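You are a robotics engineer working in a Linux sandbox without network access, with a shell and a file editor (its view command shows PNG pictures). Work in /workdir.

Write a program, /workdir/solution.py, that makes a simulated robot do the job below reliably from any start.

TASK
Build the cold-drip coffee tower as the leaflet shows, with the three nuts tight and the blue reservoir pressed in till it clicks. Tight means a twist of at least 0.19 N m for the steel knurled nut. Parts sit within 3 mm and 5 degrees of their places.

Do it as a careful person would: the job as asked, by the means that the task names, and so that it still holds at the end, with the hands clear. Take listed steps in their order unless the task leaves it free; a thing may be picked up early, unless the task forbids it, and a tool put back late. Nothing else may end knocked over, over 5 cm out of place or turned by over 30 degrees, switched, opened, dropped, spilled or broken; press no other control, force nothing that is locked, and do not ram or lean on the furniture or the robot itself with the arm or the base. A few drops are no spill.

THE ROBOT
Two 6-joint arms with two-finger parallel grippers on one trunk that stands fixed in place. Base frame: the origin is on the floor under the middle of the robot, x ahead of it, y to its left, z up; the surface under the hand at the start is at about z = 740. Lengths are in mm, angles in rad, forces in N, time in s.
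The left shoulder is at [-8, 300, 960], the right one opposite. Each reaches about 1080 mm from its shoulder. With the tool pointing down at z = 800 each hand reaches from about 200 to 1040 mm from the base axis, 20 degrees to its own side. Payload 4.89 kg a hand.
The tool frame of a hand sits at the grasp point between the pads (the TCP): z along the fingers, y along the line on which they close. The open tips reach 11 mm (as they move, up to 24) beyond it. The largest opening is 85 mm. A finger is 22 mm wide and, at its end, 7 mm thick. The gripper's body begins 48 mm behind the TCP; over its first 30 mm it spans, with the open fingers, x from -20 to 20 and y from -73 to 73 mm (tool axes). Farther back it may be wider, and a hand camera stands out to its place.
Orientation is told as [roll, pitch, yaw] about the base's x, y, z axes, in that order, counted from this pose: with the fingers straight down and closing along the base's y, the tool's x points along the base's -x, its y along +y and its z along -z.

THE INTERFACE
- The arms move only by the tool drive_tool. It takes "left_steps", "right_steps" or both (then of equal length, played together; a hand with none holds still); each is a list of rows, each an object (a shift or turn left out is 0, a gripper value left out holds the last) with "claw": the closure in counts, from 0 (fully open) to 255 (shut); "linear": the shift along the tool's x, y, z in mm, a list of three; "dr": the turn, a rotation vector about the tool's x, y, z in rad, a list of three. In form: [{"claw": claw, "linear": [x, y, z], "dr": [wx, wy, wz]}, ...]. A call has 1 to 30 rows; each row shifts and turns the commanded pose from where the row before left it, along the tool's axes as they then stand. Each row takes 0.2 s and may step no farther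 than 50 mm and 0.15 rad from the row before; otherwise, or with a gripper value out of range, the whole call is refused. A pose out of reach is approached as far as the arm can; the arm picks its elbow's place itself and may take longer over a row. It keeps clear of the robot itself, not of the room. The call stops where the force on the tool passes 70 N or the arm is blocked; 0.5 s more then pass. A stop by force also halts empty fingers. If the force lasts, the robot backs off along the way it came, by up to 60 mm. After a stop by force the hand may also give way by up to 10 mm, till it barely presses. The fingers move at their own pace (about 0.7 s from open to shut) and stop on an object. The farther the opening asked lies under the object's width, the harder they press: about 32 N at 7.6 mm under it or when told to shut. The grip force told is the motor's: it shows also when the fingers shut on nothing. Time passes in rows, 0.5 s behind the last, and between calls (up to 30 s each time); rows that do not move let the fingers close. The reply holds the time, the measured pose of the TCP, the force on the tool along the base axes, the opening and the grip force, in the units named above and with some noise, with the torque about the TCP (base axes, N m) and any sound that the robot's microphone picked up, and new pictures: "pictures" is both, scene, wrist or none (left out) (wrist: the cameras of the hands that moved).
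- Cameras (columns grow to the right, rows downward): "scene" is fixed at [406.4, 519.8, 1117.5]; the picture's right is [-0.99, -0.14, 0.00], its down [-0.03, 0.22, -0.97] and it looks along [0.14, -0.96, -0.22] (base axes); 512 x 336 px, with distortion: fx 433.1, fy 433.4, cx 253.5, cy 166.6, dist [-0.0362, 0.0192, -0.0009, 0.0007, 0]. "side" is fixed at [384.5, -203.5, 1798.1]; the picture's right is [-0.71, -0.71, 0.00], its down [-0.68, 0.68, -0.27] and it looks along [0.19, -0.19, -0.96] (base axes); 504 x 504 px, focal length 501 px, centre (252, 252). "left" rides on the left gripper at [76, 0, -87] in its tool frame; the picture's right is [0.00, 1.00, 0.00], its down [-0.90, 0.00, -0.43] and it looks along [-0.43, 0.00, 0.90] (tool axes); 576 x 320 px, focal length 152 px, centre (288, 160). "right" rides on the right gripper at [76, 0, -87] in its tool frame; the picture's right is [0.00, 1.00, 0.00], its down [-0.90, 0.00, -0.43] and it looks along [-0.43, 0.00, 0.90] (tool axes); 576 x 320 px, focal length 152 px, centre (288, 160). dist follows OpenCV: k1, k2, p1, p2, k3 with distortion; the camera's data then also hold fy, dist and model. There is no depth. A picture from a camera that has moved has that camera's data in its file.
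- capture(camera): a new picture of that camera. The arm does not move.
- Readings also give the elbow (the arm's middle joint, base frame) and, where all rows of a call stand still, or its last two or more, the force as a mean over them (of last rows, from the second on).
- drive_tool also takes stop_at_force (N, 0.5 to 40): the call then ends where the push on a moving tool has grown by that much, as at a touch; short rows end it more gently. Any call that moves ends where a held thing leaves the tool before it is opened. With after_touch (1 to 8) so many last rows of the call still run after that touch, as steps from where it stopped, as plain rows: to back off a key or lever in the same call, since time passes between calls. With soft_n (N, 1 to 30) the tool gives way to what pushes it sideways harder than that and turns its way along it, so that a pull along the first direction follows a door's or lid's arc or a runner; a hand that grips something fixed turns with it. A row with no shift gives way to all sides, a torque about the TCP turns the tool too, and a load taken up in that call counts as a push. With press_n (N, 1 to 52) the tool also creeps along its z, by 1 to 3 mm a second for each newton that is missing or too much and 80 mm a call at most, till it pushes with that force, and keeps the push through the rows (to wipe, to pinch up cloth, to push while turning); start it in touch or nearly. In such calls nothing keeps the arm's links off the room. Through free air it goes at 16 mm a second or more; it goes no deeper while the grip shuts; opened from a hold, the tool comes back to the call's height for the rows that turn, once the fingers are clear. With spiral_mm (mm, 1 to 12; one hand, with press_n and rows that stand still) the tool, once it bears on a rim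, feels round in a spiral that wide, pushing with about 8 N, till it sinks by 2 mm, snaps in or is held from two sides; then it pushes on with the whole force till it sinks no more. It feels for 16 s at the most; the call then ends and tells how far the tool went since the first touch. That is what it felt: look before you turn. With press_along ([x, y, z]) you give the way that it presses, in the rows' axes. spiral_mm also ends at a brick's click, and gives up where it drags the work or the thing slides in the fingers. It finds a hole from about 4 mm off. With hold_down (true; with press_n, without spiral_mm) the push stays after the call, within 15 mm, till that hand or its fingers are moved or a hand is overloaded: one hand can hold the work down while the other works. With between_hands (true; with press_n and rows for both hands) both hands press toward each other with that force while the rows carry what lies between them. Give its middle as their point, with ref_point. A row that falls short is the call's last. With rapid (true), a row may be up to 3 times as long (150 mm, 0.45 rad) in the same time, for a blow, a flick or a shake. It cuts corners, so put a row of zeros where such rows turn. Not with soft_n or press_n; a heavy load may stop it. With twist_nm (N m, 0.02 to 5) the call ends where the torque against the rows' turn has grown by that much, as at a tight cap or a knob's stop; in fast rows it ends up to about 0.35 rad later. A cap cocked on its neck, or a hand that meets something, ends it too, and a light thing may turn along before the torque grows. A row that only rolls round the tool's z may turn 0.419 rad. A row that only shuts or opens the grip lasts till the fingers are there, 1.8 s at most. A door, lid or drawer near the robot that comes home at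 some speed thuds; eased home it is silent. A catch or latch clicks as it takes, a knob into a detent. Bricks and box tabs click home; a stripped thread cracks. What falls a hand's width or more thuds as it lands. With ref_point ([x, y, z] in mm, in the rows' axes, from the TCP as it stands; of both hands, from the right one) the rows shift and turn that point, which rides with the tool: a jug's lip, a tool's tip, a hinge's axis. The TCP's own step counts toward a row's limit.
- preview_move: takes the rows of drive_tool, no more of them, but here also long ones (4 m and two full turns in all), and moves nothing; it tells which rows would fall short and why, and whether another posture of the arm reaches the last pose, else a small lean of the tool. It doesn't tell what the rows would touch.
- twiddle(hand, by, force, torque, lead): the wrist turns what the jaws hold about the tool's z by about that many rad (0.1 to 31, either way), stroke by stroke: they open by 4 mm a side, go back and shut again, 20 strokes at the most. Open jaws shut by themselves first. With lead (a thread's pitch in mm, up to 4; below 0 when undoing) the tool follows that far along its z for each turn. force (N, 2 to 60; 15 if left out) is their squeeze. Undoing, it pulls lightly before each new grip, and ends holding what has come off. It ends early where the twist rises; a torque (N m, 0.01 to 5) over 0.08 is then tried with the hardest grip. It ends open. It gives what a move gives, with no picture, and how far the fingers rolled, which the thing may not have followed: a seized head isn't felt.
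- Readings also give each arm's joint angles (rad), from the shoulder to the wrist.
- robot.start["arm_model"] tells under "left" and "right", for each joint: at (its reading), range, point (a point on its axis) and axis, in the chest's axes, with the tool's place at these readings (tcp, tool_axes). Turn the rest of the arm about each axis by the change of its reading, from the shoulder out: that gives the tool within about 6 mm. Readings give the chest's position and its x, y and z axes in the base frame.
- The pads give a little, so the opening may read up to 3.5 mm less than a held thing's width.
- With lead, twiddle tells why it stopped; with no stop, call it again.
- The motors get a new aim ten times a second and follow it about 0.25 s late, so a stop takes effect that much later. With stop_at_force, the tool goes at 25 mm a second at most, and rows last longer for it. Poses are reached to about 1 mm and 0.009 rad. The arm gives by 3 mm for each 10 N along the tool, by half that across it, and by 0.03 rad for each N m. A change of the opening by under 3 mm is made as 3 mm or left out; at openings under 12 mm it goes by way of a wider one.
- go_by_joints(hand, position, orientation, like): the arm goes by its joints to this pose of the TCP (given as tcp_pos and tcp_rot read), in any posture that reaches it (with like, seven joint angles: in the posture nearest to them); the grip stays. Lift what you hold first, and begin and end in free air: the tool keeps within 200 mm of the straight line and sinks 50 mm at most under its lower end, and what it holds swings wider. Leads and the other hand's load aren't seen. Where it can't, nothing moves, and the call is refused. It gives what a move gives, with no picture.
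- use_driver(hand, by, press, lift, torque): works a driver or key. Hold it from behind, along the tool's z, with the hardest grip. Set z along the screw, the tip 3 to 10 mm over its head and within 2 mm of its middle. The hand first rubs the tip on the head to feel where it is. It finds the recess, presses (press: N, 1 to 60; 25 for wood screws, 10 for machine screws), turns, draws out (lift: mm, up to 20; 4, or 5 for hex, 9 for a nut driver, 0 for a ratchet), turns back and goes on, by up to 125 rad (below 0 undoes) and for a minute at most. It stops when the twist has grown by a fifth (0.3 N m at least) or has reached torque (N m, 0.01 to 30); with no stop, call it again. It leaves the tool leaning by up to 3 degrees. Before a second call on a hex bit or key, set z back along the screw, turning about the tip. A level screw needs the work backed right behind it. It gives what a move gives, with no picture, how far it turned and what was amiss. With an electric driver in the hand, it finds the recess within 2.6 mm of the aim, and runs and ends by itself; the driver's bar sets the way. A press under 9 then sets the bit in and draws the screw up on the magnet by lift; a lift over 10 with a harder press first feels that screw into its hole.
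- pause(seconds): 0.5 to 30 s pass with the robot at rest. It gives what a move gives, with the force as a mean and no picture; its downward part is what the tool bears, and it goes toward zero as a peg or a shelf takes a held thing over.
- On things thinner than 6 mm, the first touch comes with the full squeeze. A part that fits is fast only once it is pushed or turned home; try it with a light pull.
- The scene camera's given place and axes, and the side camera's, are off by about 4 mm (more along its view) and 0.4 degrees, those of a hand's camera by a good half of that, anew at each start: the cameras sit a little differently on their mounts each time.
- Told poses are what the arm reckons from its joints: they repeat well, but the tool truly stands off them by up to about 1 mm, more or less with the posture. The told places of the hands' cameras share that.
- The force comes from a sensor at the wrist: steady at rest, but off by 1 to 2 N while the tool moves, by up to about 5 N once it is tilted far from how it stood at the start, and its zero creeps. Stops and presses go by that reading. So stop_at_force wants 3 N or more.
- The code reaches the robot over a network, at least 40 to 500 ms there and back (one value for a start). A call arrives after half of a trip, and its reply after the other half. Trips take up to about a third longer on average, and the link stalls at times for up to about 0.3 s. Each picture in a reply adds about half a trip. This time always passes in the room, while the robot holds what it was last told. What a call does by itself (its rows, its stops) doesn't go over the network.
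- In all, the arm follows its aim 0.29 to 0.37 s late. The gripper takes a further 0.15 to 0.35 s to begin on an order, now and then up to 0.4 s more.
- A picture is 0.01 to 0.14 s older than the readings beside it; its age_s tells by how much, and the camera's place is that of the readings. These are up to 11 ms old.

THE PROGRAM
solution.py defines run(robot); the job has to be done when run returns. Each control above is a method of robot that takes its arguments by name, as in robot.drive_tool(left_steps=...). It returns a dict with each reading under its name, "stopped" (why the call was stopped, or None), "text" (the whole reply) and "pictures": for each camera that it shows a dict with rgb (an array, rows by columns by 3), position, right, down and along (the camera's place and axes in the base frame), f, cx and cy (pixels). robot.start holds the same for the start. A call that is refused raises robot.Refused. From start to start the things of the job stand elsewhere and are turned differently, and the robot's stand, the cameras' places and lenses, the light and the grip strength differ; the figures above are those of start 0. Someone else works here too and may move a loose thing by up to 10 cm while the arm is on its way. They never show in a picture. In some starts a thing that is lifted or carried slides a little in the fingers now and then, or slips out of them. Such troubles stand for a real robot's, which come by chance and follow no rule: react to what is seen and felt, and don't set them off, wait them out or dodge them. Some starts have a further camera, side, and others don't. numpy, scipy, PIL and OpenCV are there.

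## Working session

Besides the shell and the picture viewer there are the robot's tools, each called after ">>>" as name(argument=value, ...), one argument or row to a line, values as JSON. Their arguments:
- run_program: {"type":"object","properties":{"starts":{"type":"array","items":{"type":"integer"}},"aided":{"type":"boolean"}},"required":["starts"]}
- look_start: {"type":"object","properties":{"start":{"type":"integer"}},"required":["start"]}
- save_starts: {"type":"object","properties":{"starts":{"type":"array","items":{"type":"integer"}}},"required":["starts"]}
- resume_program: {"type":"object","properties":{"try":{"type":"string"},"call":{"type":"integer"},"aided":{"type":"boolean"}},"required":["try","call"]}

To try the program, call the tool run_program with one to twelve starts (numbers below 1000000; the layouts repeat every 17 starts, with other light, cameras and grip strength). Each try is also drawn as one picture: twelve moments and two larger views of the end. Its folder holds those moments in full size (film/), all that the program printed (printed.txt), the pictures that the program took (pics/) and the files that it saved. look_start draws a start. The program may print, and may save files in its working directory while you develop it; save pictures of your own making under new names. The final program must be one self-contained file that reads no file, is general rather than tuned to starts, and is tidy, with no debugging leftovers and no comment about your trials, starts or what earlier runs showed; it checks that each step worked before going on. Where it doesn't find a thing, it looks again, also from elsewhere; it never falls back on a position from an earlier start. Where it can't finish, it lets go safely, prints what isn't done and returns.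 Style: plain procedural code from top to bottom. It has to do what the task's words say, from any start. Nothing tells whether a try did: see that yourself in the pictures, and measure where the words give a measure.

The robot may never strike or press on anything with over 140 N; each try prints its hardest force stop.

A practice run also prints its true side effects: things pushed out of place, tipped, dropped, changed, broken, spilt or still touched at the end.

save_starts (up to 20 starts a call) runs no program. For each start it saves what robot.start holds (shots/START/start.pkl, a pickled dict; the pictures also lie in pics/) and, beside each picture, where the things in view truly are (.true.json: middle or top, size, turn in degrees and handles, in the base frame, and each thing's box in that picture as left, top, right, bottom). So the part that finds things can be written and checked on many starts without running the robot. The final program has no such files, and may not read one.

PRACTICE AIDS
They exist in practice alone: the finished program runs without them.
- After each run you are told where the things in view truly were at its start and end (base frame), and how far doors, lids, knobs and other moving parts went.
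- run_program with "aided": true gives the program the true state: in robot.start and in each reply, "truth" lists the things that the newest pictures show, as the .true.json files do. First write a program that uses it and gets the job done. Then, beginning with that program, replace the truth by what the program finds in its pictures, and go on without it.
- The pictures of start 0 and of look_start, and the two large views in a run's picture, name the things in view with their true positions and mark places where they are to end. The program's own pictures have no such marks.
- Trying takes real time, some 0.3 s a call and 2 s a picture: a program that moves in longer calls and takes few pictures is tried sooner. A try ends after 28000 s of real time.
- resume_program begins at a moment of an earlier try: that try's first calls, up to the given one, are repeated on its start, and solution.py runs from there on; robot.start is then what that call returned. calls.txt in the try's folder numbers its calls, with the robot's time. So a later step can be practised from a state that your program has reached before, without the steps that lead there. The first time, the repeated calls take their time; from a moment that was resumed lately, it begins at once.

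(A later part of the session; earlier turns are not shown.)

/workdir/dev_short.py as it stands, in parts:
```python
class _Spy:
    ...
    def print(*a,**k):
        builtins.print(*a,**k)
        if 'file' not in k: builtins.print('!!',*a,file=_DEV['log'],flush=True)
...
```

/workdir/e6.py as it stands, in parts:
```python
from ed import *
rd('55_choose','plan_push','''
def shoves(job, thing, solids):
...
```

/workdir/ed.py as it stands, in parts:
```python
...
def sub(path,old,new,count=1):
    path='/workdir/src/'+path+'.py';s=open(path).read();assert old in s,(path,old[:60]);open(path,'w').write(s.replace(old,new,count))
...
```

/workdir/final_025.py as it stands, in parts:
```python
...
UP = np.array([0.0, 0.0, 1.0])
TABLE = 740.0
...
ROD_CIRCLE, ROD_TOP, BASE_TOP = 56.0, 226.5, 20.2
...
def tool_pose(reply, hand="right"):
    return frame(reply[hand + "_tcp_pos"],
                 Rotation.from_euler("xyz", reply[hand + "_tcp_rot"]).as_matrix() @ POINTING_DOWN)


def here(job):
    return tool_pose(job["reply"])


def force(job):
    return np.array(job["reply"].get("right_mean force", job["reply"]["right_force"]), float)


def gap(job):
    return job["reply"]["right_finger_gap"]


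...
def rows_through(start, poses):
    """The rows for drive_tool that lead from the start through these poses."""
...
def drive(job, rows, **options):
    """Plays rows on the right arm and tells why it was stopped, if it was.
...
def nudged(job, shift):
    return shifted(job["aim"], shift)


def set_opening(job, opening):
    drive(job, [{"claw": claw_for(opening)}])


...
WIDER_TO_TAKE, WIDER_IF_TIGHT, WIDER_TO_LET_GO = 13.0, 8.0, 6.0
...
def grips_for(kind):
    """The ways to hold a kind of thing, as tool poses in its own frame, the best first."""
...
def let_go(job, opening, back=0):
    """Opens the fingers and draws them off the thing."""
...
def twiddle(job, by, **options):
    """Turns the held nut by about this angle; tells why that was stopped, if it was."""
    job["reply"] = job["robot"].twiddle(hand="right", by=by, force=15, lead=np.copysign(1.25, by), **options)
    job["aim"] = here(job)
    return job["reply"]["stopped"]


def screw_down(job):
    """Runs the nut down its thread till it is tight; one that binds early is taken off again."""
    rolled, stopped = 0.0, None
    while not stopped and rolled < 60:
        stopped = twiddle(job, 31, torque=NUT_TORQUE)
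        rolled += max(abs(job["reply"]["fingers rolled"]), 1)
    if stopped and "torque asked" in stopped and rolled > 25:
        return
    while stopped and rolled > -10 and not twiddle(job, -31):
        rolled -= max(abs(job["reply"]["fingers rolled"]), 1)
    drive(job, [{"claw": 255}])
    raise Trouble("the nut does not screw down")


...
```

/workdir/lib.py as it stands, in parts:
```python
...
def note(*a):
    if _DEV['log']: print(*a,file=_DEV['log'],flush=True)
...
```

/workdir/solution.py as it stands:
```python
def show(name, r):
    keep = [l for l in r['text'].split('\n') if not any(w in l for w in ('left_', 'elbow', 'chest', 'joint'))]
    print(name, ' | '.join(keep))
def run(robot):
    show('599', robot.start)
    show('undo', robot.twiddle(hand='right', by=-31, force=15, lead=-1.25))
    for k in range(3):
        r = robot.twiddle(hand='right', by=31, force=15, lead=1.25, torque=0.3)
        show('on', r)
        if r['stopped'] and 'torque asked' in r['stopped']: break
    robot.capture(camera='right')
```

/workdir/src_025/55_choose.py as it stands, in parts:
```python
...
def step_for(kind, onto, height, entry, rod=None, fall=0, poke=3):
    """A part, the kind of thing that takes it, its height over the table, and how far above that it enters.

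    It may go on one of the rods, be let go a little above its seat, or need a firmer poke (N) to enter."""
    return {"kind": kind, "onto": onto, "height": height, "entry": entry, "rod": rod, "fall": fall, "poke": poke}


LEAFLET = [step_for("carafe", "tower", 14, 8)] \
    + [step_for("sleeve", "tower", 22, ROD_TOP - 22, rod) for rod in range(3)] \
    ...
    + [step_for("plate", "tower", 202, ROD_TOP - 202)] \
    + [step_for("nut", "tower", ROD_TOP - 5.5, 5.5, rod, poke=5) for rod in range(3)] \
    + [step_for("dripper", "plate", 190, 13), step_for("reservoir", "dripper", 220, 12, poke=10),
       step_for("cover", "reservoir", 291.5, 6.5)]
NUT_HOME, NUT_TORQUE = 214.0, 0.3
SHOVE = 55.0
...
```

View /workdir/v/a.png

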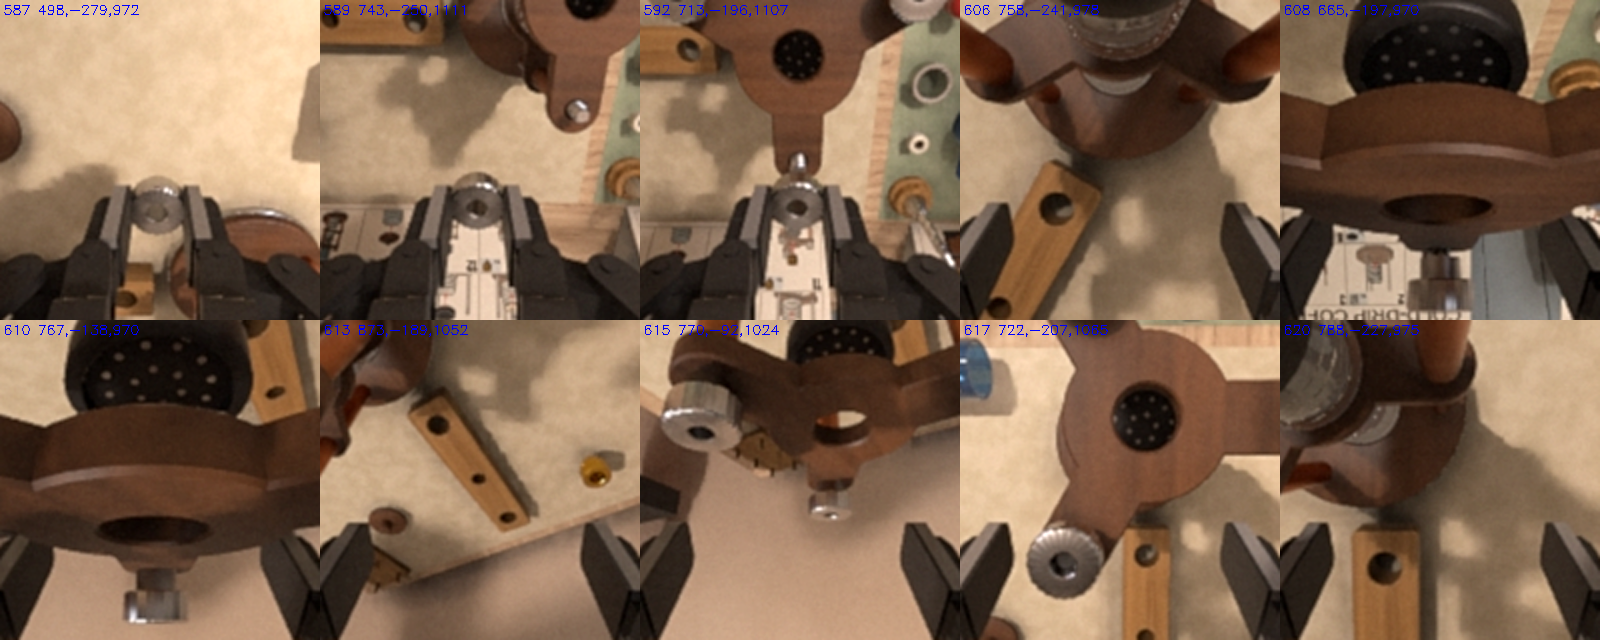

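```bash
cd /workdir && cp final_025.py solution.py; cat src/20_move.py
```

```text
# ---------------------------------------------------------------- moving

def tool_pose(reply, hand="right"):
    return frame(reply[hand + "_tcp_pos"],
                 Rotation.from_euler("xyz", reply[hand + "_tcp_rot"]).as_matrix() @ POINTING_DOWN)


def here(job):
    return tool_pose(job["reply"])


def force(job):
    return np.array(job["reply"].get("right_mean force", job["reply"]["right_force"]), float)


def gap(job):
    return job["reply"]["right_finger_gap"]


def claw_for(opening):
    return int(np.clip(round(255 * (1 - opening / 85)), 0, 255))


def rows_through(start, poses):
    """The rows for drive_tool that lead from the start through these poses."""
    rows = []
    for pose in poses:
        step = np.linalg.inv(start) @ pose
        rows.append({"linear": step[:3, 3].tolist(), "dr": turn_vector(step[:3, :3]).tolist()})
        start = pose
    return rows


def drive(job, rows, **options):
    """Plays rows on the right arm and tells why it was stopped, if it was.

    The commanded pose is never told, so it is reckoned along, and drawn toward the measured one the farther it goes."""
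    for first in range(0, len(rows), 30):
        job["reply"] = job["robot"].drive_tool(right_steps=rows[first:first + 30], **options)
        job["heard"] += str(job["reply"].get("heard", ""))
        aims = [job["aim"]]
        for row in rows[first:first + 30]:
            aims.append(aims[-1] @ frame(row.get("linear", (0, 0, 0)), turn(row.get("dr", (0, 0, 0)))))
        if job["reply"]["stopped"]:
            way = [pose for start, end in zip(aims, aims[1:]) for pose in [start] + line(start, end, 0.3, 0.01)]
            aims.append(min(way, key=lambda pose: np.dot(apart(pose, here(job)), [1, 100])))
        gone, off = np.dot(apart(aims[0], aims[-1]), [1, 100]), np.dot(apart(aims[-1], here(job)), [1, 100])
        job["aim"] = between(aims[-1], here(job), 1.0 if off > 3 else min(0.3 * (gone > 0.01) + gone / 200, 0.8))
        if job["reply"]["stopped"]:
            break
    return job["reply"]["stopped"]


def follow(job, poses, rest=0, **options):
    """Goes through the poses in free air."""
    stopped = drive(job, rows_through(job["aim"], poses) + [{}] * rest, **options)
    if stopped:
        job["tower_in_doubt"] = True
        raise Trouble(stopped)


def move(job, goal, step=45.0, rest=0, **options):
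    follow(job, line(job["aim"], goal, step, 0.14), rest, **options)


def nudged(job, shift):
    return shifted(job["aim"], shift)


def set_opening(job, opening):
    drive(job, [{"claw": claw_for(opening)}])


def joint_line(start, end):
    """Poses, a row apart, along which all joints turn evenly from start to end."""
    first, last = joints_for([start, end])
    if np.isnan(first + last).any():
        return None
    fine = arm_points(np.linspace(first, last, 21))[-1]
    steps = np.array([apart(a, b) for a, b in zip(fine, fine[1:])])
    count = int(np.ceil(20 * max((steps / [42, 0.135]).max(), 1e-6)))
    return list(arm_points(np.linspace(first, last, count + 1))[-1][1:-1]) + [end]
```

```bash
cd /workdir && python3 - <<'E'
from ed import *
sub('55_choose','NUT_HOME, NUT_TORQUE = 214.0, 0.3','NUT_START, NUT_HOME, NUT_LEAD, NUT_TORQUE = ROD_TOP - 5.5, 214.0, 1.25, 0.3')
s=open('src/55_choose.py').read()
line='NUT_START, NUT_HOME, NUT_LEAD, NUT_TORQUE = ROD_TOP - 5.5, 214.0, 1.25, 0.3\n'
s=s.replace(line,'').replace('LEAFLET = [step_for("carafe"',line+'LEAFLET = [step_for("carafe"').replace('step_for("nut", "tower", ROD_TOP - 5.5, 5.5, rod, poke=5)','step_for("nut", "tower", NUT_START, ROD_TOP - NUT_START, rod, poke=5)')
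open('src/55_choose.py','w').write(s)
sub('60_act','lead=np.copysign(1.25, by)','lead=np.copysign(NUT_LEAD, by)')
sub('60_act','''def screw_down(job):
''','''def deepen_grip(job, rolled):
    """Lowers the fingers round a nut on its rod if they are up at its top edge; tells whether they were."""
    held, foot = job["held"], TABLE + max(NUT_START - NUT_LEAD * rolled / (2 * np.pi), NUT_HOME)
    excess = here(job)[2, 3] - held["grip"]["tool"][2, 3] - foot
    if excess > 4:
        set_opening(job, held["grip"]["width"] + WIDER_TO_TAKE)
        drive(job, rows_through(job["aim"], line(job["aim"], nudged(job, -excess * UP), 2)) + [{}], stop_at_force=5)
        held["in_tool"] = held["gripped"] = np.linalg.inv(held["grip"]["tool"])
    return excess > 4


def screw_down(job):
''')
sub('60_act','''        rolled += max(abs(job["reply"]["fingers rolled"]), 1)
    if stopped and "torque''','''        rolled += max(abs(job["reply"]["fingers rolled"]), 1)
        if deepen_grip(job, rolled):
            stopped = None
    if stopped and "torque''')
E
./mk final; cp solution.py final_027.py; diff final_025.py final_027.py; cat >> solution.py <<'E'


def run(robot):
    global twiddle
    grip = [g for g in grips_for("nut") if g["lean"] == 0][1]
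    held = {"kind": "nut", "grip": grip, "in_tool": np.linalg.inv(grip["tool"])}
    job = {"robot": robot, "reply": dict(robot.start), "aim": tool_pose(robot.start), "held": held, "heard": ""}
    real, first = twiddle, [True]
    def twiddle(job, by, **options):
        if first:
            first.clear(); job["reply"]["fingers rolled"] = 20.5
            return job["reply"]["stopped"]
        print("before", np.round(here(job)[:3, 3], 1), gap(job), force(job))
        stopped = real(job, by, **options)
        print("twiddle", np.round(here(job)[:3, 3], 1), stopped, job["reply"]["fingers rolled"], gap(job))
        return stopped
    screw_down(job)
    print("tight")
    let_go(job, max(gap(job), 31))
E
```

```text
1475a1476
> NUT_START, NUT_HOME, NUT_LEAD, NUT_TORQUE = ROD_TOP - 5.5, 214.0, 1.25, 0.3
1482c1483
<     + [step_for("nut", "tower", ROD_TOP - 5.5, 5.5, rod, poke=5) for rod in range(3)] \
---
>     + [step_for("nut", "tower", NUT_START, ROD_TOP - NUT_START, rod, poke=5) for rod in range(3)] \
1485d1485
< NUT_HOME, NUT_TORQUE = 214.0, 0.3
1979c1979
<     job["reply"] = job["robot"].twiddle(hand="right", by=by, force=15, lead=np.copysign(1.25, by), **options)
---
>     job["reply"] = job["robot"].twiddle(hand="right", by=by, force=15, lead=np.copysign(NUT_LEAD, by), **options)
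1983a1984,1994
> def deepen_grip(job, rolled):
>     """Lowers the fingers round a nut on its rod if they are up at its top edge; tells whether they were."""
>     held, foot = job["held"], TABLE + max(NUT_START - NUT_LEAD * rolled / (2 * np.pi), NUT_HOME)
>     excess = here(job)[2, 3] - held["grip"]["tool"][2, 3] - foot
>     if excess > 4:
>         set_opening(job, held["grip"]["width"] + WIDER_TO_TAKE)
>         drive(job, rows_through(job["aim"], line(job["aim"], nudged(job, -excess * UP), 2)) + [{}], stop_at_force=5)
>         held["in_tool"] = held["gripped"] = np.linalg.inv(held["grip"]["tool"])
>     return excess > 4
> 
> 
1989a2001,2002
>         if deepen_grip(job, rolled):
>             stopped = None
```

>>> resume_program(
  try="025_start105",
  call=599,
)

```text
start 105: the program ran to its end; ended at 1746 s after 6 calls; force stops 0; side effects: none; picture: runs/027_start105/film.png
truly, at the start (base frame, mm): coffee carafe middle [669.0, -321.0, 776.0], turned -177.0 degrees; copper sleeve middle [444.0, -443.0, 794.0], turned -85.0 degrees; copper sleeve middle [449.0, -489.0, 794.0], turned -85.0 degrees; copper sleeve middle [453.0, -536.0, 794.0], turned -85.0 degrees; three-armed plate middle [887.0, -179.0, 746.0], turned -97.0 degrees; copper sleeve middle [499.0, -437.0, 794.0], turned -85.0 degrees; copper sleeve middle [503.0, -484.0, 794.0], turned -85.0 degrees; copper sleeve middle [508.0, -531.0, 794.0], turned -85.0 degrees; three-armed plate middle [892.0, -332.0, 746.0], turned -95.0 degrees; grounds cylinder middle [749.0, -314.0, 781.0], turned -90.0 degrees; white stone filter middle [531.0, -157.0, 757.0], turned 81.0 degrees; black drip spreader middle [653.0, -528.0, 749.0], turned 109.0 degrees; brass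 dripper middle [877.0, -458.0, 761.0], turned 97.0 degrees; walnut reservoir cover middle [580.0, -418.0, 754.0], turned 166.0 degrees; steel knurled nut middle [659.0, -440.0, 749.0], turned -102.0 degrees; steel knurled nut middle [474.0, -272.0, 749.0], turned -155.0 degrees
truly, at the end (base frame, mm): coffee carafe middle [732.0, -195.0, 790.0], turned -176.0 degrees; copper sleeve middle [789.0, -195.0, 804.0], turned -24.0 degrees; copper sleeve middle [705.0, -147.0, 900.0], turned -8.0 degrees; copper sleeve middle [705.0, -244.0, 804.0], turned -20.0 degrees; three-armed plate middle [726.0, -208.0, 852.0], turned 150.0 degrees; copper sleeve middle [705.0, -244.0, 900.0], turned -53.0 degrees; copper sleeve middle [789.0, -195.0, 900.0], turned -8.0 degrees; copper sleeve middle [704.0, -147.0, 804.0], turned -5.0 degrees; three-armed plate middle [747.0, -195.0, 948.0], turned -90.0 degrees; grounds cylinder middle [734.0, -196.0, 873.0], turned -90.0 degrees; white stone filter middle [735.0, -195.0, 879.0], turned 65.0 degrees; black drip spreader middle [734.0, -196.0, 907.0], turned -168.0 degrees; brass dripper middle [877.0, -458.0, 761.0], turned 97.0 degrees; walnut reservoir cover middle [580.0, -418.0, 754.0], turned 166.0 degrees; steel knurled nut middle [789.0, -195.0, 963.0], turned -90.0 degrees; steel knurled nut middle [705.0, -244.0, 963.0], turned 173.0 degrees
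before [ 787.7 -195.3  987.5] 37.9 [0.7 0.7 0.5]
twiddle [ 788.1 -195.6  983.5] None 17.279 34.9
before [ 788.1 -195.6  983.5] 34.9 [0.79 0.48 0.11]
twiddle [ 788.1 -195.4  983.8] the twist at the wrist rose to the torque asked for 0.0 35.1
tight
```

```bash
cd /workdir && cp final_027.py solution.py && python3 -m py_compile solution.py && awk 'length>132' solution.py | wc -l && grep -c "# dev\|note(" solution.py; md5sum solution.py
```

```text
0
0
a59ce69e302e48a63a1c5abd3a34d4d3  solution.py
```

>>> run_program(
  starts=[120,122,123,125,127,129,130,132,133,135],
)

```text
start 120: the program ran to its end; ended at 1795 s after 666 calls; force stops 0; side effects: none; picture: runs/028_start120/film.png
truly, at the start (base frame, mm): coffee carafe middle [398.0, -250.0, 776.0], turned -30.0 degrees; copper sleeve middle [253.0, -434.0, 794.0], turned -91.0 degrees; copper sleeve middle [252.0, -481.0, 794.0], turned -91.0 degrees; copper sleeve middle [251.0, -528.0, 794.0], turned -91.0 degrees; three-armed plate middle [699.0, -196.0, 746.0], turned -74.0 degrees; copper sleeve middle [308.0, -435.0, 794.0], turned -91.0 degrees; copper sleeve middle [307.0, -482.0, 794.0], turned -91.0 degrees; copper sleeve middle [306.0, -528.0, 794.0], turned -91.0 degrees; three-armed plate middle [696.0, -376.0, 746.0], turned -83.0 degrees; grounds cylinder middle [683.0, -451.0, 771.0], turned 136.0 degrees; white stone filter middle [252.0, -303.0, 757.0], turned -92.0 degrees; black drip spreader middle [510.0, -481.0, 749.0], turned -58.0 degrees; brass dripper middle [722.0, -531.0, 761.0], turned 4.0 degrees; walnut reservoir cover middle [508.0, -325.0, 754.0], turned -26.0 degrees; steel knurled nut middle [430.0, -459.0, 749.0], turned -22.0 degrees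; steel knurled nut middle [485.0, -405.0, 749.0], turned -117.0 degrees
truly, at the end (base frame, mm): coffee carafe middle [532.0, -196.0, 790.0], turned -47.0 degrees; copper sleeve middle [588.0, -196.0, 804.0], turned 88.0 degrees; copper sleeve middle [504.0, -244.0, 900.0], turned -69.0 degrees; copper sleeve middle [505.0, -146.0, 900.0], turned 59.0 degrees; three-armed plate middle [527.0, -183.0, 852.0], turned 29.0 degrees; copper sleeve middle [589.0, -196.0, 900.0], turned 36.0 degrees; copper sleeve middle [504.0, -244.0, 804.0], turned 29.0 degrees; copper sleeve middle [506.0, -146.0, 804.0], turned 38.0 degrees; three-armed plate middle [547.0, -196.0, 948.0], turned -91.0 degrees; grounds cylinder middle [534.0, -196.0, 873.0], turned -111.0 degrees; white stone filter middle [534.0, -197.0, 879.0], turned 120.0 degrees; black drip spreader middle [533.0, -197.0, 907.0], turned 46.0 degrees; brass dripper middle [533.0, -196.0, 951.0], turned 95.0 degrees; walnut reservoir cover middle [533.0, -196.0, 1046.0], turned 18.0 degrees; steel knurled nut middle [504.0, -243.0, 963.0], turned -21.0 degrees; steel knurled nut middle [506.0, -146.0, 963.0], turned -117.0 degrees
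carafe: the carafe is not where it was
The tower is built.

start 122: the program ran to its end; ended at 1779 s after 651 calls; force stops 0; side effects: none; picture: runs/028_start122/film.png
truly, at the start (base frame, mm): coffee carafe middle [669.0, -321.0, 776.0], turned -177.0 degrees; copper sleeve middle [444.0, -443.0, 794.0], turned -85.0 degrees; copper sleeve middle [449.0, -489.0, 794.0], turned -85.0 degrees; copper sleeve middle [453.0, -536.0, 794.0], turned -85.0 degrees; three-armed plate middle [887.0, -179.0, 746.0], turned -97.0 degrees; copper sleeve middle [499.0, -437.0, 794.0], turned -85.0 degrees; copper sleeve middle [503.0, -484.0, 794.0], turned -85.0 degrees; copper sleeve middle [508.0, -531.0, 794.0], turned -85.0 degrees; three-armed plate middle [892.0, -332.0, 746.0], turned -95.0 degrees; grounds cylinder middle [749.0, -314.0, 781.0], turned -90.0 degrees; white stone filter middle [531.0, -157.0, 757.0], turned 81.0 degrees; black drip spreader middle [653.0, -528.0, 749.0], turned 109.0 degrees; brass dripper middle [877.0, -458.0, 761.0], turned 97.0 degrees; walnut reservoir cover middle [580.0, -418.0, 754.0], turned 166.0 degrees; steel knurled nut middle [659.0, -440.0, 749.0], turned -102.0 degrees; steel knurled nut middle [474.0, -272.0, 749.0], turned -155.0 degrees
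truly, at the end (base frame, mm): coffee carafe middle [732.0, -195.0, 790.0], turned -176.0 degrees; copper sleeve middle [704.0, -147.0, 804.0], turned -24.0 degrees; copper sleeve middle [789.0, -195.0, 900.0], turned -24.0 degrees; copper sleeve middle [788.0, -194.0, 804.0], turned 79.0 degrees; three-armed plate middle [725.0, -207.0, 852.0], turned 150.0 degrees; copper sleeve middle [705.0, -147.0, 900.0], turned -54.0 degrees; copper sleeve middle [705.0, -244.0, 900.0], turned -9.0 degrees; copper sleeve middle [705.0, -244.0, 804.0], turned -10.0 degrees; three-armed plate middle [747.0, -195.0, 948.0], turned -90.0 degrees; grounds cylinder middle [733.0, -195.0, 873.0], turned -89.0 degrees; white stone filter middle [732.0, -196.0, 879.0], turned 65.0 degrees; black drip spreader middle [733.0, -196.0, 907.0], turned -176.0 degrees; brass dripper middle [733.0, -195.0, 951.0], turned -178.0 degrees; walnut reservoir cover middle [733.0, -196.0, 1046.0], turned -117.0 degrees; steel knurled nut middle [705.0, -243.0, 963.0], turned -96.0 degrees; steel knurled nut middle [789.0, -195.0, 963.0], turned 177.0 degrees
cover: the cover is not where it was
The tower is built.

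start 123: the program ran to its end; ended at 1816 s after 662 calls; force stops 0; side effects: none; picture: runs/028_start123/film.png
truly, at the start (base frame, mm): coffee carafe middle [499.0, -341.0, 776.0], turned -93.0 degrees; copper sleeve middle [247.0, -438.0, 794.0], turned -85.0 degrees; copper sleeve middle [252.0, -485.0, 794.0], turned -85.0 degrees; copper sleeve middle [256.0, -532.0, 794.0], turned -85.0 degrees; three-armed plate middle [707.0, -180.0, 746.0], turned -83.0 degrees; copper sleeve middle [302.0, -433.0, 794.0], turned -85.0 degrees; copper sleeve middle [306.0, -480.0, 794.0], turned -85.0 degrees; copper sleeve middle [311.0, -527.0, 794.0], turned -85.0 degrees; three-armed plate middle [685.0, -385.0, 746.0], turned -90.0 degrees; grounds cylinder middle [720.0, -500.0, 771.0], turned -175.0 degrees; white stone filter middle [308.0, -359.0, 757.0], turned -106.0 degrees; black drip spreader middle [493.0, -473.0, 749.0], turned -75.0 degrees; brass dripper middle [551.0, -551.0, 761.0], turned 102.0 degrees; walnut reservoir cover middle [382.0, -511.0, 754.0], turned 29.0 degrees; steel knurled nut middle [432.0, -383.0, 749.0], turned -16.0 degrees; steel knurled nut middle [527.0, -408.0, 749.0], turned -4.0 degrees
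truly, at the end (base frame, mm): coffee carafe middle [532.0, -194.0, 790.0], turned -94.0 degrees; copper sleeve middle [504.0, -243.0, 804.0], turned 79.0 degrees; copper sleeve middle [505.0, -146.0, 900.0], turned -54.0 degrees; copper sleeve middle [505.0, -146.0, 804.0], turned 83.0 degrees; three-armed plate middle [547.0, -195.0, 948.0], turned -91.0 degrees; copper sleeve middle [504.0, -243.0, 900.0], turned -56.0 degrees; copper sleeve middle [589.0, -195.0, 900.0], turned 48.0 degrees; copper sleeve middle [589.0, -195.0, 804.0], turned 140.0 degrees; three-armed plate middle [547.0, -195.0, 852.0], turned -90.0 degrees; grounds cylinder middle [533.0, -195.0, 873.0], turned -115.0 degrees; white stone filter middle [534.0, -196.0, 879.0], turned 12.0 degrees; black drip spreader middle [534.0, -195.0, 907.0], turned 14.0 degrees; brass dripper middle [534.0, -195.0, 951.0], turned -169.0 degrees; walnut reservoir cover middle [534.0, -195.0, 1046.0], turned 118.0 degrees; steel knurled nut middle [505.0, -146.0, 963.0], turned -17.0 degrees; steel knurled nut middle [589.0, -195.0, 963.0], turned 9.0 degrees
The tower is built.

start 125: the program ran to its end; ended at 1839 s after 671 calls; force stops 0; side effects: none; picture: runs/028_start125/film.png
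truly, at the start (base frame, mm): coffee carafe middle [697.0, -342.0, 776.0], turned -92.0 degrees; copper sleeve middle [470.0, -439.0, 794.0], turned -95.0 degrees; copper sleeve middle [465.0, -485.0, 794.0], turned -95.0 degrees; copper sleeve middle [461.0, -532.0, 794.0], turned -95.0 degrees; three-armed plate middle [912.0, -240.0, 746.0], turned -83.0 degrees; copper sleeve middle [524.0, -444.0, 794.0], turned -95.0 degrees; copper sleeve middle [520.0, -491.0, 794.0], turned -95.0 degrees; copper sleeve middle [516.0, -537.0, 794.0], turned -95.0 degrees; three-armed plate middle [903.0, -409.0, 746.0], turned -173.0 degrees; grounds cylinder middle [568.0, -240.0, 771.0], turned 123.0 degrees; white stone filter middle [485.0, -234.0, 757.0], turned 168.0 degrees; black drip spreader middle [646.0, -518.0, 749.0], turned 121.0 degrees; brass dripper middle [588.0, -433.0, 761.0], turned -42.0 degrees; walnut reservoir cover middle [568.0, -329.0, 754.0], turned -83.0 degrees; steel knurled nut middle [902.0, -537.0, 749.0], turned 126.0 degrees; steel knurled nut middle [408.0, -432.0, 749.0], turned 179.0 degrees
truly, at the end (base frame, mm): coffee carafe middle [732.0, -195.0, 790.0], turned -91.0 degrees; copper sleeve middle [705.0, -244.0, 804.0], turned -51.0 degrees; copper sleeve middle [705.0, -243.0, 900.0], turned -36.0 degrees; copper sleeve middle [789.0, -194.0, 804.0], turned 69.0 degrees; three-armed plate middle [726.0, -183.0, 852.0], turned 30.0 degrees; copper sleeve middle [788.0, -195.0, 900.0], turned -54.0 degrees; copper sleeve middle [705.0, -146.0, 900.0], turned -51.0 degrees; copper sleeve middle [705.0, -146.0, 804.0], turned -6.0 degrees; three-armed plate middle [726.0, -207.0, 948.0], turned 150.0 degrees; grounds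 cylinder middle [733.0, -195.0, 873.0], turned 123.0 degrees; white stone filter middle [732.0, -195.0, 879.0], turned 168.0 degrees; black drip spreader middle [733.0, -195.0, 907.0], turned -178.0 degrees; brass dripper middle [733.0, -195.0, 951.0], turned -8.0 degrees; walnut reservoir cover middle [733.0, -195.0, 1046.0], turned -65.0 degrees; steel knurled nut middle [705.0, -243.0, 963.0], turned 172.0 degrees; steel knurled nut middle [789.0, -195.0, 963.0], turned 175.0 degrees
The tower is built.

start 127: the program ran to its end; ended at 1670 s after 595 calls; force stops 0; side effects: none; picture: runs/028_start127/film.png
truly, at the start (base frame, mm): coffee carafe middle [553.0, -471.0, 776.0], turned 6.0 degrees; copper sleeve middle [408.0, -513.0, 794.0], turned -90.0 degrees; copper sleeve middle [408.0, -560.0, 794.0], turned -90.0 degrees; copper sleeve middle [408.0, -607.0, 794.0], turned -90.0 degrees; three-armed plate middle [796.0, -288.0, 746.0], turned -103.0 degrees; copper sleeve middle [463.0, -513.0, 794.0], turned -90.0 degrees; copper sleeve middle [463.0, -560.0, 794.0], turned -90.0 degrees; copper sleeve middle [463.0, -607.0, 794.0], turned -90.0 degrees; three-armed plate middle [796.0, -491.0, 746.0], turned -77.0 degrees; grounds cylinder middle [815.0, -374.0, 771.0], turned 37.0 degrees; white stone filter middle [483.0, -308.0, 757.0], turned 128.0 degrees; black drip spreader middle [445.0, -442.0, 749.0], turned 43.0 degrees; brass dripper middle [803.0, -630.0, 761.0], turned -116.0 degrees; walnut reservoir cover middle [540.0, -601.0, 754.0], turned -124.0 degrees; steel knurled nut middle [399.0, -359.0, 749.0], turned -80.0 degrees; steel knurled nut middle [337.0, -636.0, 749.0], turned 169.0 degrees
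truly, at the end (base frame, mm): coffee carafe middle [632.0, -295.0, 790.0], turned 21.0 degrees; copper sleeve middle [604.0, -246.0, 804.0], turned -16.0 degrees; copper sleeve middle [688.0, -294.0, 900.0], turned -45.0 degrees; copper sleeve middle [605.0, -344.0, 804.0], turned -16.0 degrees; three-armed plate middle [626.0, -282.0, 948.0], turned 31.0 degrees; copper sleeve middle [604.0, -246.0, 900.0], turned -66.0 degrees; copper sleeve middle [605.0, -343.0, 900.0], turned -64.0 degrees; copper sleeve middle [688.0, -294.0, 804.0], turned -90.0 degrees; three-armed plate middle [647.0, -294.0, 852.0], turned -90.0 degrees; grounds cylinder middle [633.0, -294.0, 873.0], turned 37.0 degrees; white stone filter middle [633.0, -292.0, 879.0], turned 126.0 degrees; black drip spreader middle [633.0, -294.0, 907.0], turned 73.0 degrees; brass dripper middle [633.0, -294.0, 951.0], turned -55.0 degrees; walnut reservoir cover middle [633.0, -294.0, 1046.0], turned -93.0 degrees; steel knurled nut middle [689.0, -294.0, 963.0], turned -94.0 degrees; steel knurled nut middle [605.0, -343.0, 963.0], turned -131.0 degrees
The tower is built.

start 129: the program ran to its end; ended at 1782 s after 663 calls; force stops 0; side effects: none; picture: runs/028_start129/film.png
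truly, at the start (base frame, mm): coffee carafe middle [676.0, -369.0, 776.0], turned -83.0 degrees; copper sleeve middle [451.0, -485.0, 794.0], turned -82.0 degrees; copper sleeve middle [458.0, -532.0, 794.0], turned -82.0 degrees; copper sleeve middle [464.0, -578.0, 794.0], turned -82.0 degrees; three-armed plate middle [897.0, -271.0, 746.0], turned 1.0 degrees; copper sleeve middle [506.0, -478.0, 794.0], turned -82.0 degrees; copper sleeve middle [512.0, -524.0, 794.0], turned -82.0 degrees; copper sleeve middle [519.0, -571.0, 794.0], turned -82.0 degrees; three-armed plate middle [902.0, -408.0, 746.0], turned -90.0 degrees; grounds cylinder middle [564.0, -254.0, 771.0], turned -109.0 degrees; white stone filter middle [606.0, -388.0, 757.0], turned -86.0 degrees; black drip spreader middle [530.0, -342.0, 749.0], turned -32.0 degrees; brass dripper middle [573.0, -487.0, 761.0], turned 168.0 degrees; walnut reservoir cover middle [667.0, -463.0, 754.0], turned -70.0 degrees; steel knurled nut middle [455.0, -403.0, 749.0], turned -9.0 degrees; steel knurled nut middle [905.0, -576.0, 749.0], turned 165.0 degrees
truly, at the end (base frame, mm): coffee carafe middle [733.0, -246.0, 790.0], turned -68.0 degrees; copper sleeve middle [788.0, -245.0, 804.0], turned -23.0 degrees; copper sleeve middle [788.0, -246.0, 900.0], turned -38.0 degrees; copper sleeve middle [705.0, -196.0, 804.0], turned -8.0 degrees; three-armed plate middle [726.0, -233.0, 948.0], turned 30.0 degrees; copper sleeve middle [705.0, -196.0, 900.0], turned -38.0 degrees; copper sleeve middle [705.0, -294.0, 900.0], turned -54.0 degrees; copper sleeve middle [704.0, -294.0, 804.0], turned -53.0 degrees; three-armed plate middle [747.0, -244.0, 852.0], turned -90.0 degrees; grounds cylinder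 middle [733.0, -244.0, 873.0], turned -110.0 degrees; white stone filter middle [733.0, -244.0, 879.0], turned -74.0 degrees; black drip spreader middle [732.0, -244.0, 907.0], turned -33.0 degrees; brass dripper middle [733.0, -246.0, 951.0], turned -159.0 degrees; walnut reservoir cover middle [733.0, -245.0, 1046.0], turned -56.0 degrees; steel knurled nut middle [789.0, -245.0, 963.0], turned -21.0 degrees; steel knurled nut middle [704.0, -293.0, 963.0], turned -141.0 degrees
The tower is built.

start 130: the program ran to its end; ended at 2225 s after 897 calls; force stops 0; side effects: none; picture: runs/028_start130/film.png
truly, at the start (base frame, mm): coffee carafe middle [336.0, -330.0, 776.0], turned -172.0 degrees; copper sleeve middle [330.0, -447.0, 794.0], turned -72.0 degrees; copper sleeve middle [344.0, -492.0, 794.0], turned -72.0 degrees; copper sleeve middle [358.0, -537.0, 794.0], turned -72.0 degrees; three-armed plate middle [804.0, -203.0, 746.0], turned -76.0 degrees; copper sleeve middle [382.0, -431.0, 794.0], turned -72.0 degrees; copper sleeve middle [396.0, -475.0, 794.0], turned -72.0 degrees; copper sleeve middle [411.0, -520.0, 794.0], turned -72.0 degrees; three-armed plate middle [801.0, -386.0, 746.0], turned -83.0 degrees; grounds cylinder middle [562.0, -518.0, 771.0], turned 87.0 degrees; white stone filter middle [502.0, -278.0, 757.0], turned -88.0 degrees; black drip spreader middle [421.0, -236.0, 749.0], turned -76.0 degrees; brass dripper middle [558.0, -450.0, 761.0], turned -19.0 degrees; walnut reservoir cover middle [597.0, -362.0, 754.0], turned 55.0 degrees; steel knurled nut middle [483.0, -507.0, 749.0], turned 32.0 degrees; steel knurled nut middle [448.0, -343.0, 749.0], turned 23.0 degrees
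truly, at the end (base frame, mm): coffee carafe middle [632.0, -196.0, 790.0], turned -82.0 degrees; copper sleeve middle [688.0, -195.0, 804.0], turned 93.0 degrees; copper sleeve middle [604.0, -147.0, 804.0], turned 44.0 degrees; copper sleeve middle [604.0, -243.0, 804.0], turned 28.0 degrees; three-armed plate middle [625.0, -183.0, 852.0], turned 30.0 degrees; copper sleeve middle [604.0, -244.0, 900.0], turned -43.0 degrees; copper sleeve middle [605.0, -147.0, 900.0], turned -5.0 degrees; copper sleeve middle [688.0, -195.0, 900.0], turned 18.0 degrees; three-armed plate middle [646.0, -195.0, 948.0], turned -90.0 degrees; grounds cylinder middle [632.0, -196.0, 873.0], turned -169.0 degrees; white stone filter middle [632.0, -196.0, 879.0], turned -102.0 degrees; black drip spreader middle [632.0, -195.0, 907.0], turned -91.0 degrees; brass dripper middle [632.0, -195.0, 951.0], turned 137.0 degrees; walnut reservoir cover middle [632.0, -194.0, 1046.0], turned 90.0 degrees; steel knurled nut middle [604.0, -243.0, 963.0], turned 36.0 degrees; steel knurled nut middle [604.0, -146.0, 963.0], turned 27.0 degrees
plate: stopped in row 5 (right hand): the held thing left the tool; the commanded pose is now the measured one
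filter: the filter is not between the fingers
plate: stopped in row 9 (right hand): the held thing left the tool; the commanded pose is now the measured one
dripper: stopped in row 5 (right hand): the held thing left the tool; the commanded pose is now the measured one
The tower is built.

start 132: the program ran to its end; ended at 1721 s after 646 calls; force stops 0; side effects: none; picture: runs/028_start132/film.png
truly, at the start (base frame, mm): coffee carafe middle [703.0, -607.0, 776.0], turned 108.0 degrees; copper sleeve middle [251.0, -531.0, 794.0], turned -104.0 degrees; copper sleeve middle [239.0, -576.0, 794.0], turned -104.0 degrees; copper sleeve middle [227.0, -622.0, 794.0], turned -104.0 degrees; three-armed plate middle [694.0, -273.0, 746.0], turned -108.0 degrees; copper sleeve middle [304.0, -544.0, 794.0], turned -104.0 degrees; copper sleeve middle [292.0, -590.0, 794.0], turned -104.0 degrees; copper sleeve middle [281.0, -635.0, 794.0], turned -104.0 degrees; three-armed plate middle [687.0, -484.0, 746.0], turned -93.0 degrees; grounds cylinder middle [498.0, -649.0, 771.0], turned -17.0 degrees; white stone filter middle [297.0, -412.0, 757.0], turned 91.0 degrees; black drip spreader middle [383.0, -343.0, 749.0], turned -161.0 degrees; brass dripper middle [608.0, -652.0, 761.0], turned -108.0 degrees; walnut reservoir cover middle [493.0, -538.0, 754.0], turned -109.0 degrees; steel knurled nut middle [441.0, -447.0, 749.0], turned -8.0 degrees; steel knurled nut middle [234.0, -389.0, 749.0], turned 143.0 degrees
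truly, at the end (base frame, mm): coffee carafe middle [532.0, -295.0, 790.0], turned 168.0 degrees; copper sleeve middle [588.0, -294.0, 804.0], turned 91.0 degrees; copper sleeve middle [505.0, -343.0, 804.0], turned 29.0 degrees; copper sleeve middle [505.0, -246.0, 804.0], turned 76.0 degrees; three-armed plate middle [547.0, -294.0, 948.0], turned -89.0 degrees; copper sleeve middle [589.0, -294.0, 900.0], turned -43.0 degrees; copper sleeve middle [505.0, -246.0, 900.0], turned -44.0 degrees; copper sleeve middle [505.0, -343.0, 900.0], turned 20.0 degrees; three-armed plate middle [547.0, -294.0, 852.0], turned -90.0 degrees; grounds cylinder middle [533.0, -294.0, 873.0], turned 57.0 degrees; white stone filter middle [533.0, -294.0, 879.0], turned -102.0 degrees; black drip spreader middle [534.0, -294.0, 907.0], turned -146.0 degrees; brass dripper middle [533.0, -294.0, 951.0], turned -48.0 degrees; walnut reservoir cover middle [533.0, -294.0, 1046.0], turned -70.0 degrees; steel knurled nut middle [505.0, -246.0, 963.0], turned -5.0 degrees; steel knurled nut middle [505.0, -343.0, 963.0], turned -142.0 degrees
The tower is built.

start 133: the program ran to its end; ended at 2023 s after 738 calls; force stops 0; side effects: none; picture: runs/028_start133/film.png
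truly, at the start (base frame, mm): coffee carafe middle [439.0, -358.0, 776.0], turned 158.0 degrees; copper sleeve middle [311.0, -477.0, 794.0], turned -98.0 degrees; copper sleeve middle [304.0, -524.0, 794.0], turned -98.0 degrees; copper sleeve middle [297.0, -570.0, 794.0], turned -98.0 degrees; three-armed plate middle [748.0, -240.0, 746.0], turned -83.0 degrees; copper sleeve middle [365.0, -485.0, 794.0], turned -98.0 degrees; copper sleeve middle [358.0, -532.0, 794.0], turned -98.0 degrees; copper sleeve middle [351.0, -578.0, 794.0], turned -98.0 degrees; three-armed plate middle [746.0, -393.0, 746.0], turned -95.0 degrees; grounds cylinder middle [433.0, -460.0, 771.0], turned 69.0 degrees; white stone filter middle [514.0, -569.0, 757.0], turned -83.0 degrees; black drip spreader middle [382.0, -251.0, 749.0], turned 24.0 degrees; brass dripper middle [778.0, -574.0, 761.0], turned -125.0 degrees; walnut reservoir cover middle [528.0, -463.0, 754.0], turned 179.0 degrees; steel knurled nut middle [799.0, -500.0, 749.0], turned 24.0 degrees; steel knurled nut middle [707.0, -512.0, 749.0], turned -50.0 degrees
truly, at the end (base frame, mm): coffee carafe middle [584.0, -245.0, 790.0], turned 168.0 degrees; copper sleeve middle [639.0, -245.0, 804.0], turned 8.0 degrees; copper sleeve middle [638.0, -245.0, 900.0], turned 38.0 degrees; copper sleeve middle [555.0, -197.0, 804.0], turned 37.0 degrees; three-armed plate middle [597.0, -244.0, 852.0], turned -90.0 degrees; copper sleeve middle [555.0, -293.0, 900.0], turned -69.0 degrees; copper sleeve middle [555.0, -196.0, 900.0], turned -55.0 degrees; copper sleeve middle [556.0, -293.0, 804.0], turned 1.0 degrees; three-armed plate middle [598.0, -244.0, 948.0], turned -90.0 degrees; grounds cylinder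 middle [583.0, -245.0, 873.0], turned 100.0 degrees; white stone filter middle [584.0, -244.0, 879.0], turned -101.0 degrees; black drip spreader middle [583.0, -245.0, 907.0], turned 25.0 degrees; brass dripper middle [584.0, -245.0, 951.0], turned -50.0 degrees; walnut reservoir cover middle [584.0, -245.0, 1046.0], turned -166.0 degrees; steel knurled nut middle [555.0, -196.0, 963.0], turned 66.0 degrees; steel knurled nut middle [639.0, -245.0, 963.0], turned 27.0 degrees
nut: stopped in row 8 (right hand): the held thing left the tool; the commanded pose is now the measured one
nut: the nut is not between the fingers
The tower is built.

start 135: the program ran to its end; ended at 1731 s after 652 calls; force stops 0; side effects: none; picture: runs/028_start135/film.png
truly, at the start (base frame, mm): coffee carafe middle [739.0, -526.0, 776.0], turned 128.0 degrees; copper sleeve middle [309.0, -479.0, 794.0], turned -97.0 degrees; copper sleeve middle [303.0, -525.0, 794.0], turned -97.0 degrees; copper sleeve middle [296.0, -572.0, 794.0], turned -97.0 degrees; three-armed plate middle [747.0, -232.0, 746.0], turned 91.0 degrees; copper sleeve middle [363.0, -486.0, 794.0], turned -97.0 degrees; copper sleeve middle [357.0, -533.0, 794.0], turned -97.0 degrees; copper sleeve middle [351.0, -579.0, 794.0], turned -97.0 degrees; three-armed plate middle [752.0, -393.0, 746.0], turned 1.0 degrees; grounds cylinder middle [763.0, -323.0, 771.0], turned 30.0 degrees; white stone filter middle [366.0, -314.0, 757.0], turned -137.0 degrees; black drip spreader middle [556.0, -551.0, 749.0], turned -72.0 degrees; brass dripper middle [644.0, -573.0, 763.0], turned -88.0 degrees; walnut reservoir cover middle [509.0, -429.0, 754.0], turned -70.0 degrees; steel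 knurled nut middle [465.0, -299.0, 749.0], turned 71.0 degrees; steel knurled nut middle [432.0, -468.0, 749.0], turned -32.0 degrees
truly, at the end (base frame, mm): coffee carafe middle [582.0, -244.0, 790.0], turned -127.0 degrees; copper sleeve middle [638.0, -244.0, 804.0], turned 8.0 degrees; copper sleeve middle [555.0, -293.0, 900.0], turned 37.0 degrees; copper sleeve middle [555.0, -196.0, 804.0], turned 43.0 degrees; three-armed plate middle [575.0, -232.0, 852.0], turned 30.0 degrees; copper sleeve middle [638.0, -244.0, 900.0], turned -52.0 degrees; copper sleeve middle [555.0, -196.0, 900.0], turned -39.0 degrees; copper sleeve middle [554.0, -293.0, 804.0], turned 0.0 degrees; three-armed plate middle [576.0, -232.0, 948.0], turned 30.0 degrees; grounds cylinder middle [581.0, -244.0, 873.0], turned 35.0 degrees; white stone filter middle [581.0, -243.0, 879.0], turned -138.0 degrees; black drip spreader middle [581.0, -244.0, 907.0], turned 48.0 degrees; brass dripper middle [583.0, -243.0, 951.0], turned -28.0 degrees; walnut reservoir cover middle [583.0, -243.0, 1046.0], turned -55.0 degrees; steel knurled nut middle [639.0, -244.0, 963.0], turned 39.0 degrees; steel knurled nut middle [555.0, -196.0, 963.0], turned -10.0 degrees
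The tower is built.
```

View /workdir/runs/028_start130/film.png

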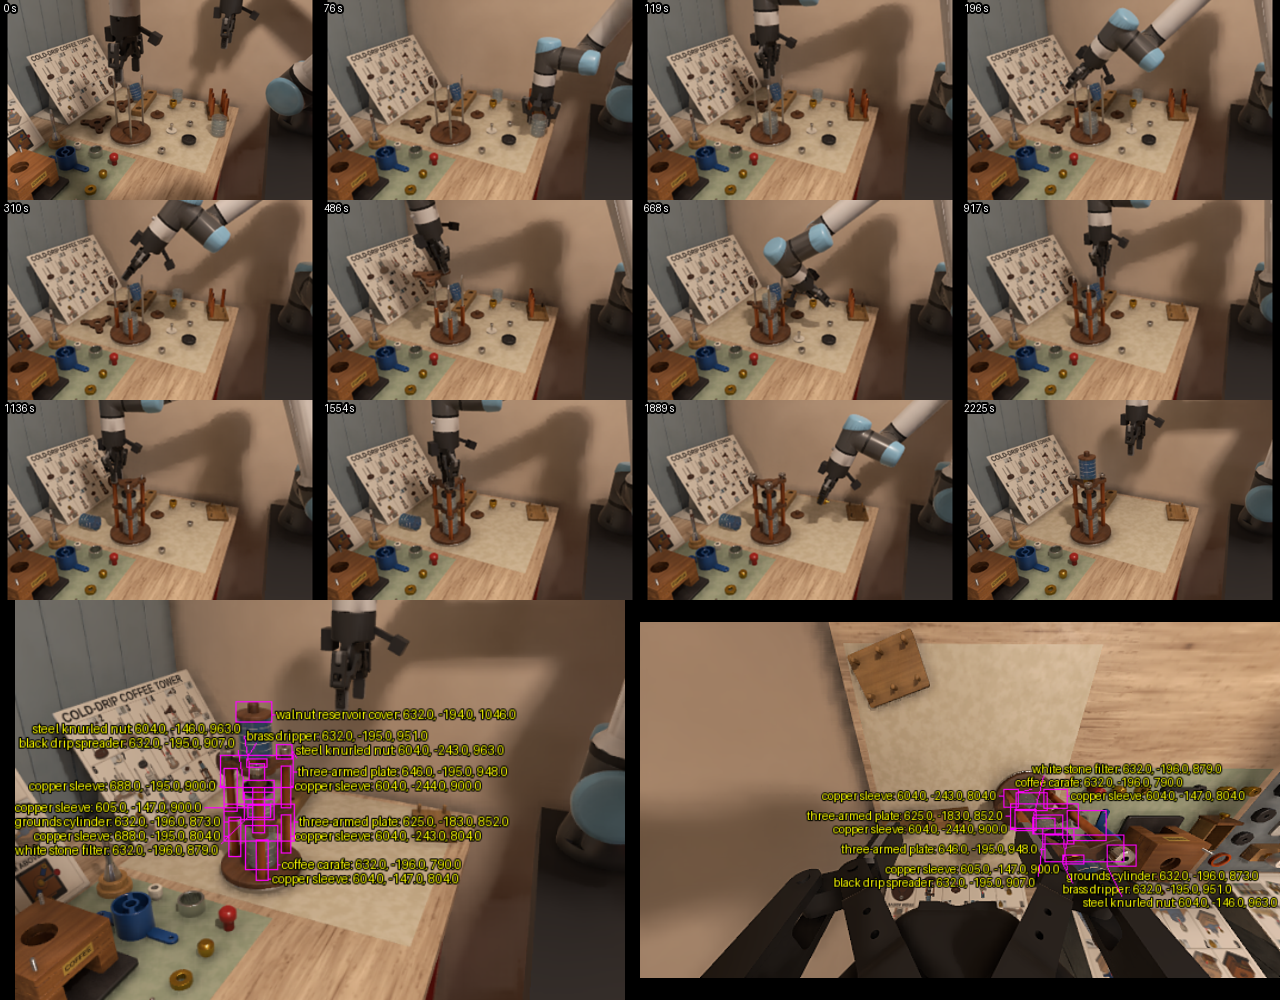

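```bash
cd /workdir && md5sum solution.py final_027.py runs/028_start130/solution.py && grep -n "open(\|pickle\|truth\|# dev\|note(" solution.py | head; for r in runs/028_*; do echo "${r#runs/}: twiddles $(grep -c twiddle $r/calls.txt), $(tail -1 $r/printed.txt)"; done
python3 - <<'E'
import cv2,glob,numpy as np
ims=[]
for r in sorted(glob.glob('runs/028_*')):
    f=sorted(glob.glob(r+'/film/*.png'))[-1];im=cv2.imread(f);cv2.putText(im,r[-3:],(6,24),0,.8,(255,255,255),2);ims.append(cv2.resize(im,None,fx=.75,fy=.75))
ims+=[0*ims[0]]*(-len(ims)%4);cv2.imwrite('v/ends_028.png',np.vstack([np.hstack(ims[i:i+4]) for i in range(0,len(ims),4)]))
E
```

```text
a59ce69e302e48a63a1c5abd3a34d4d3  solution.py
a59ce69e302e48a63a1c5abd3a34d4d3  final_027.py
a59ce69e302e48a63a1c5abd3a34d4d3  runs/028_start130/solution.py
028_start120: twiddles 9, The tower is built.
028_start122: twiddles 9, The tower is built.
028_start123: twiddles 10, The tower is built.
028_start125: twiddles 9, The tower is built.
028_start127: twiddles 9, The tower is built.
028_start129: twiddles 9, The tower is built.
028_start130: twiddles 9, The tower is built.
028_start132: twiddles 9, The tower is built.
028_start133: twiddles 9, The tower is built.
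028_start135: twiddles 9, The tower is built.
```

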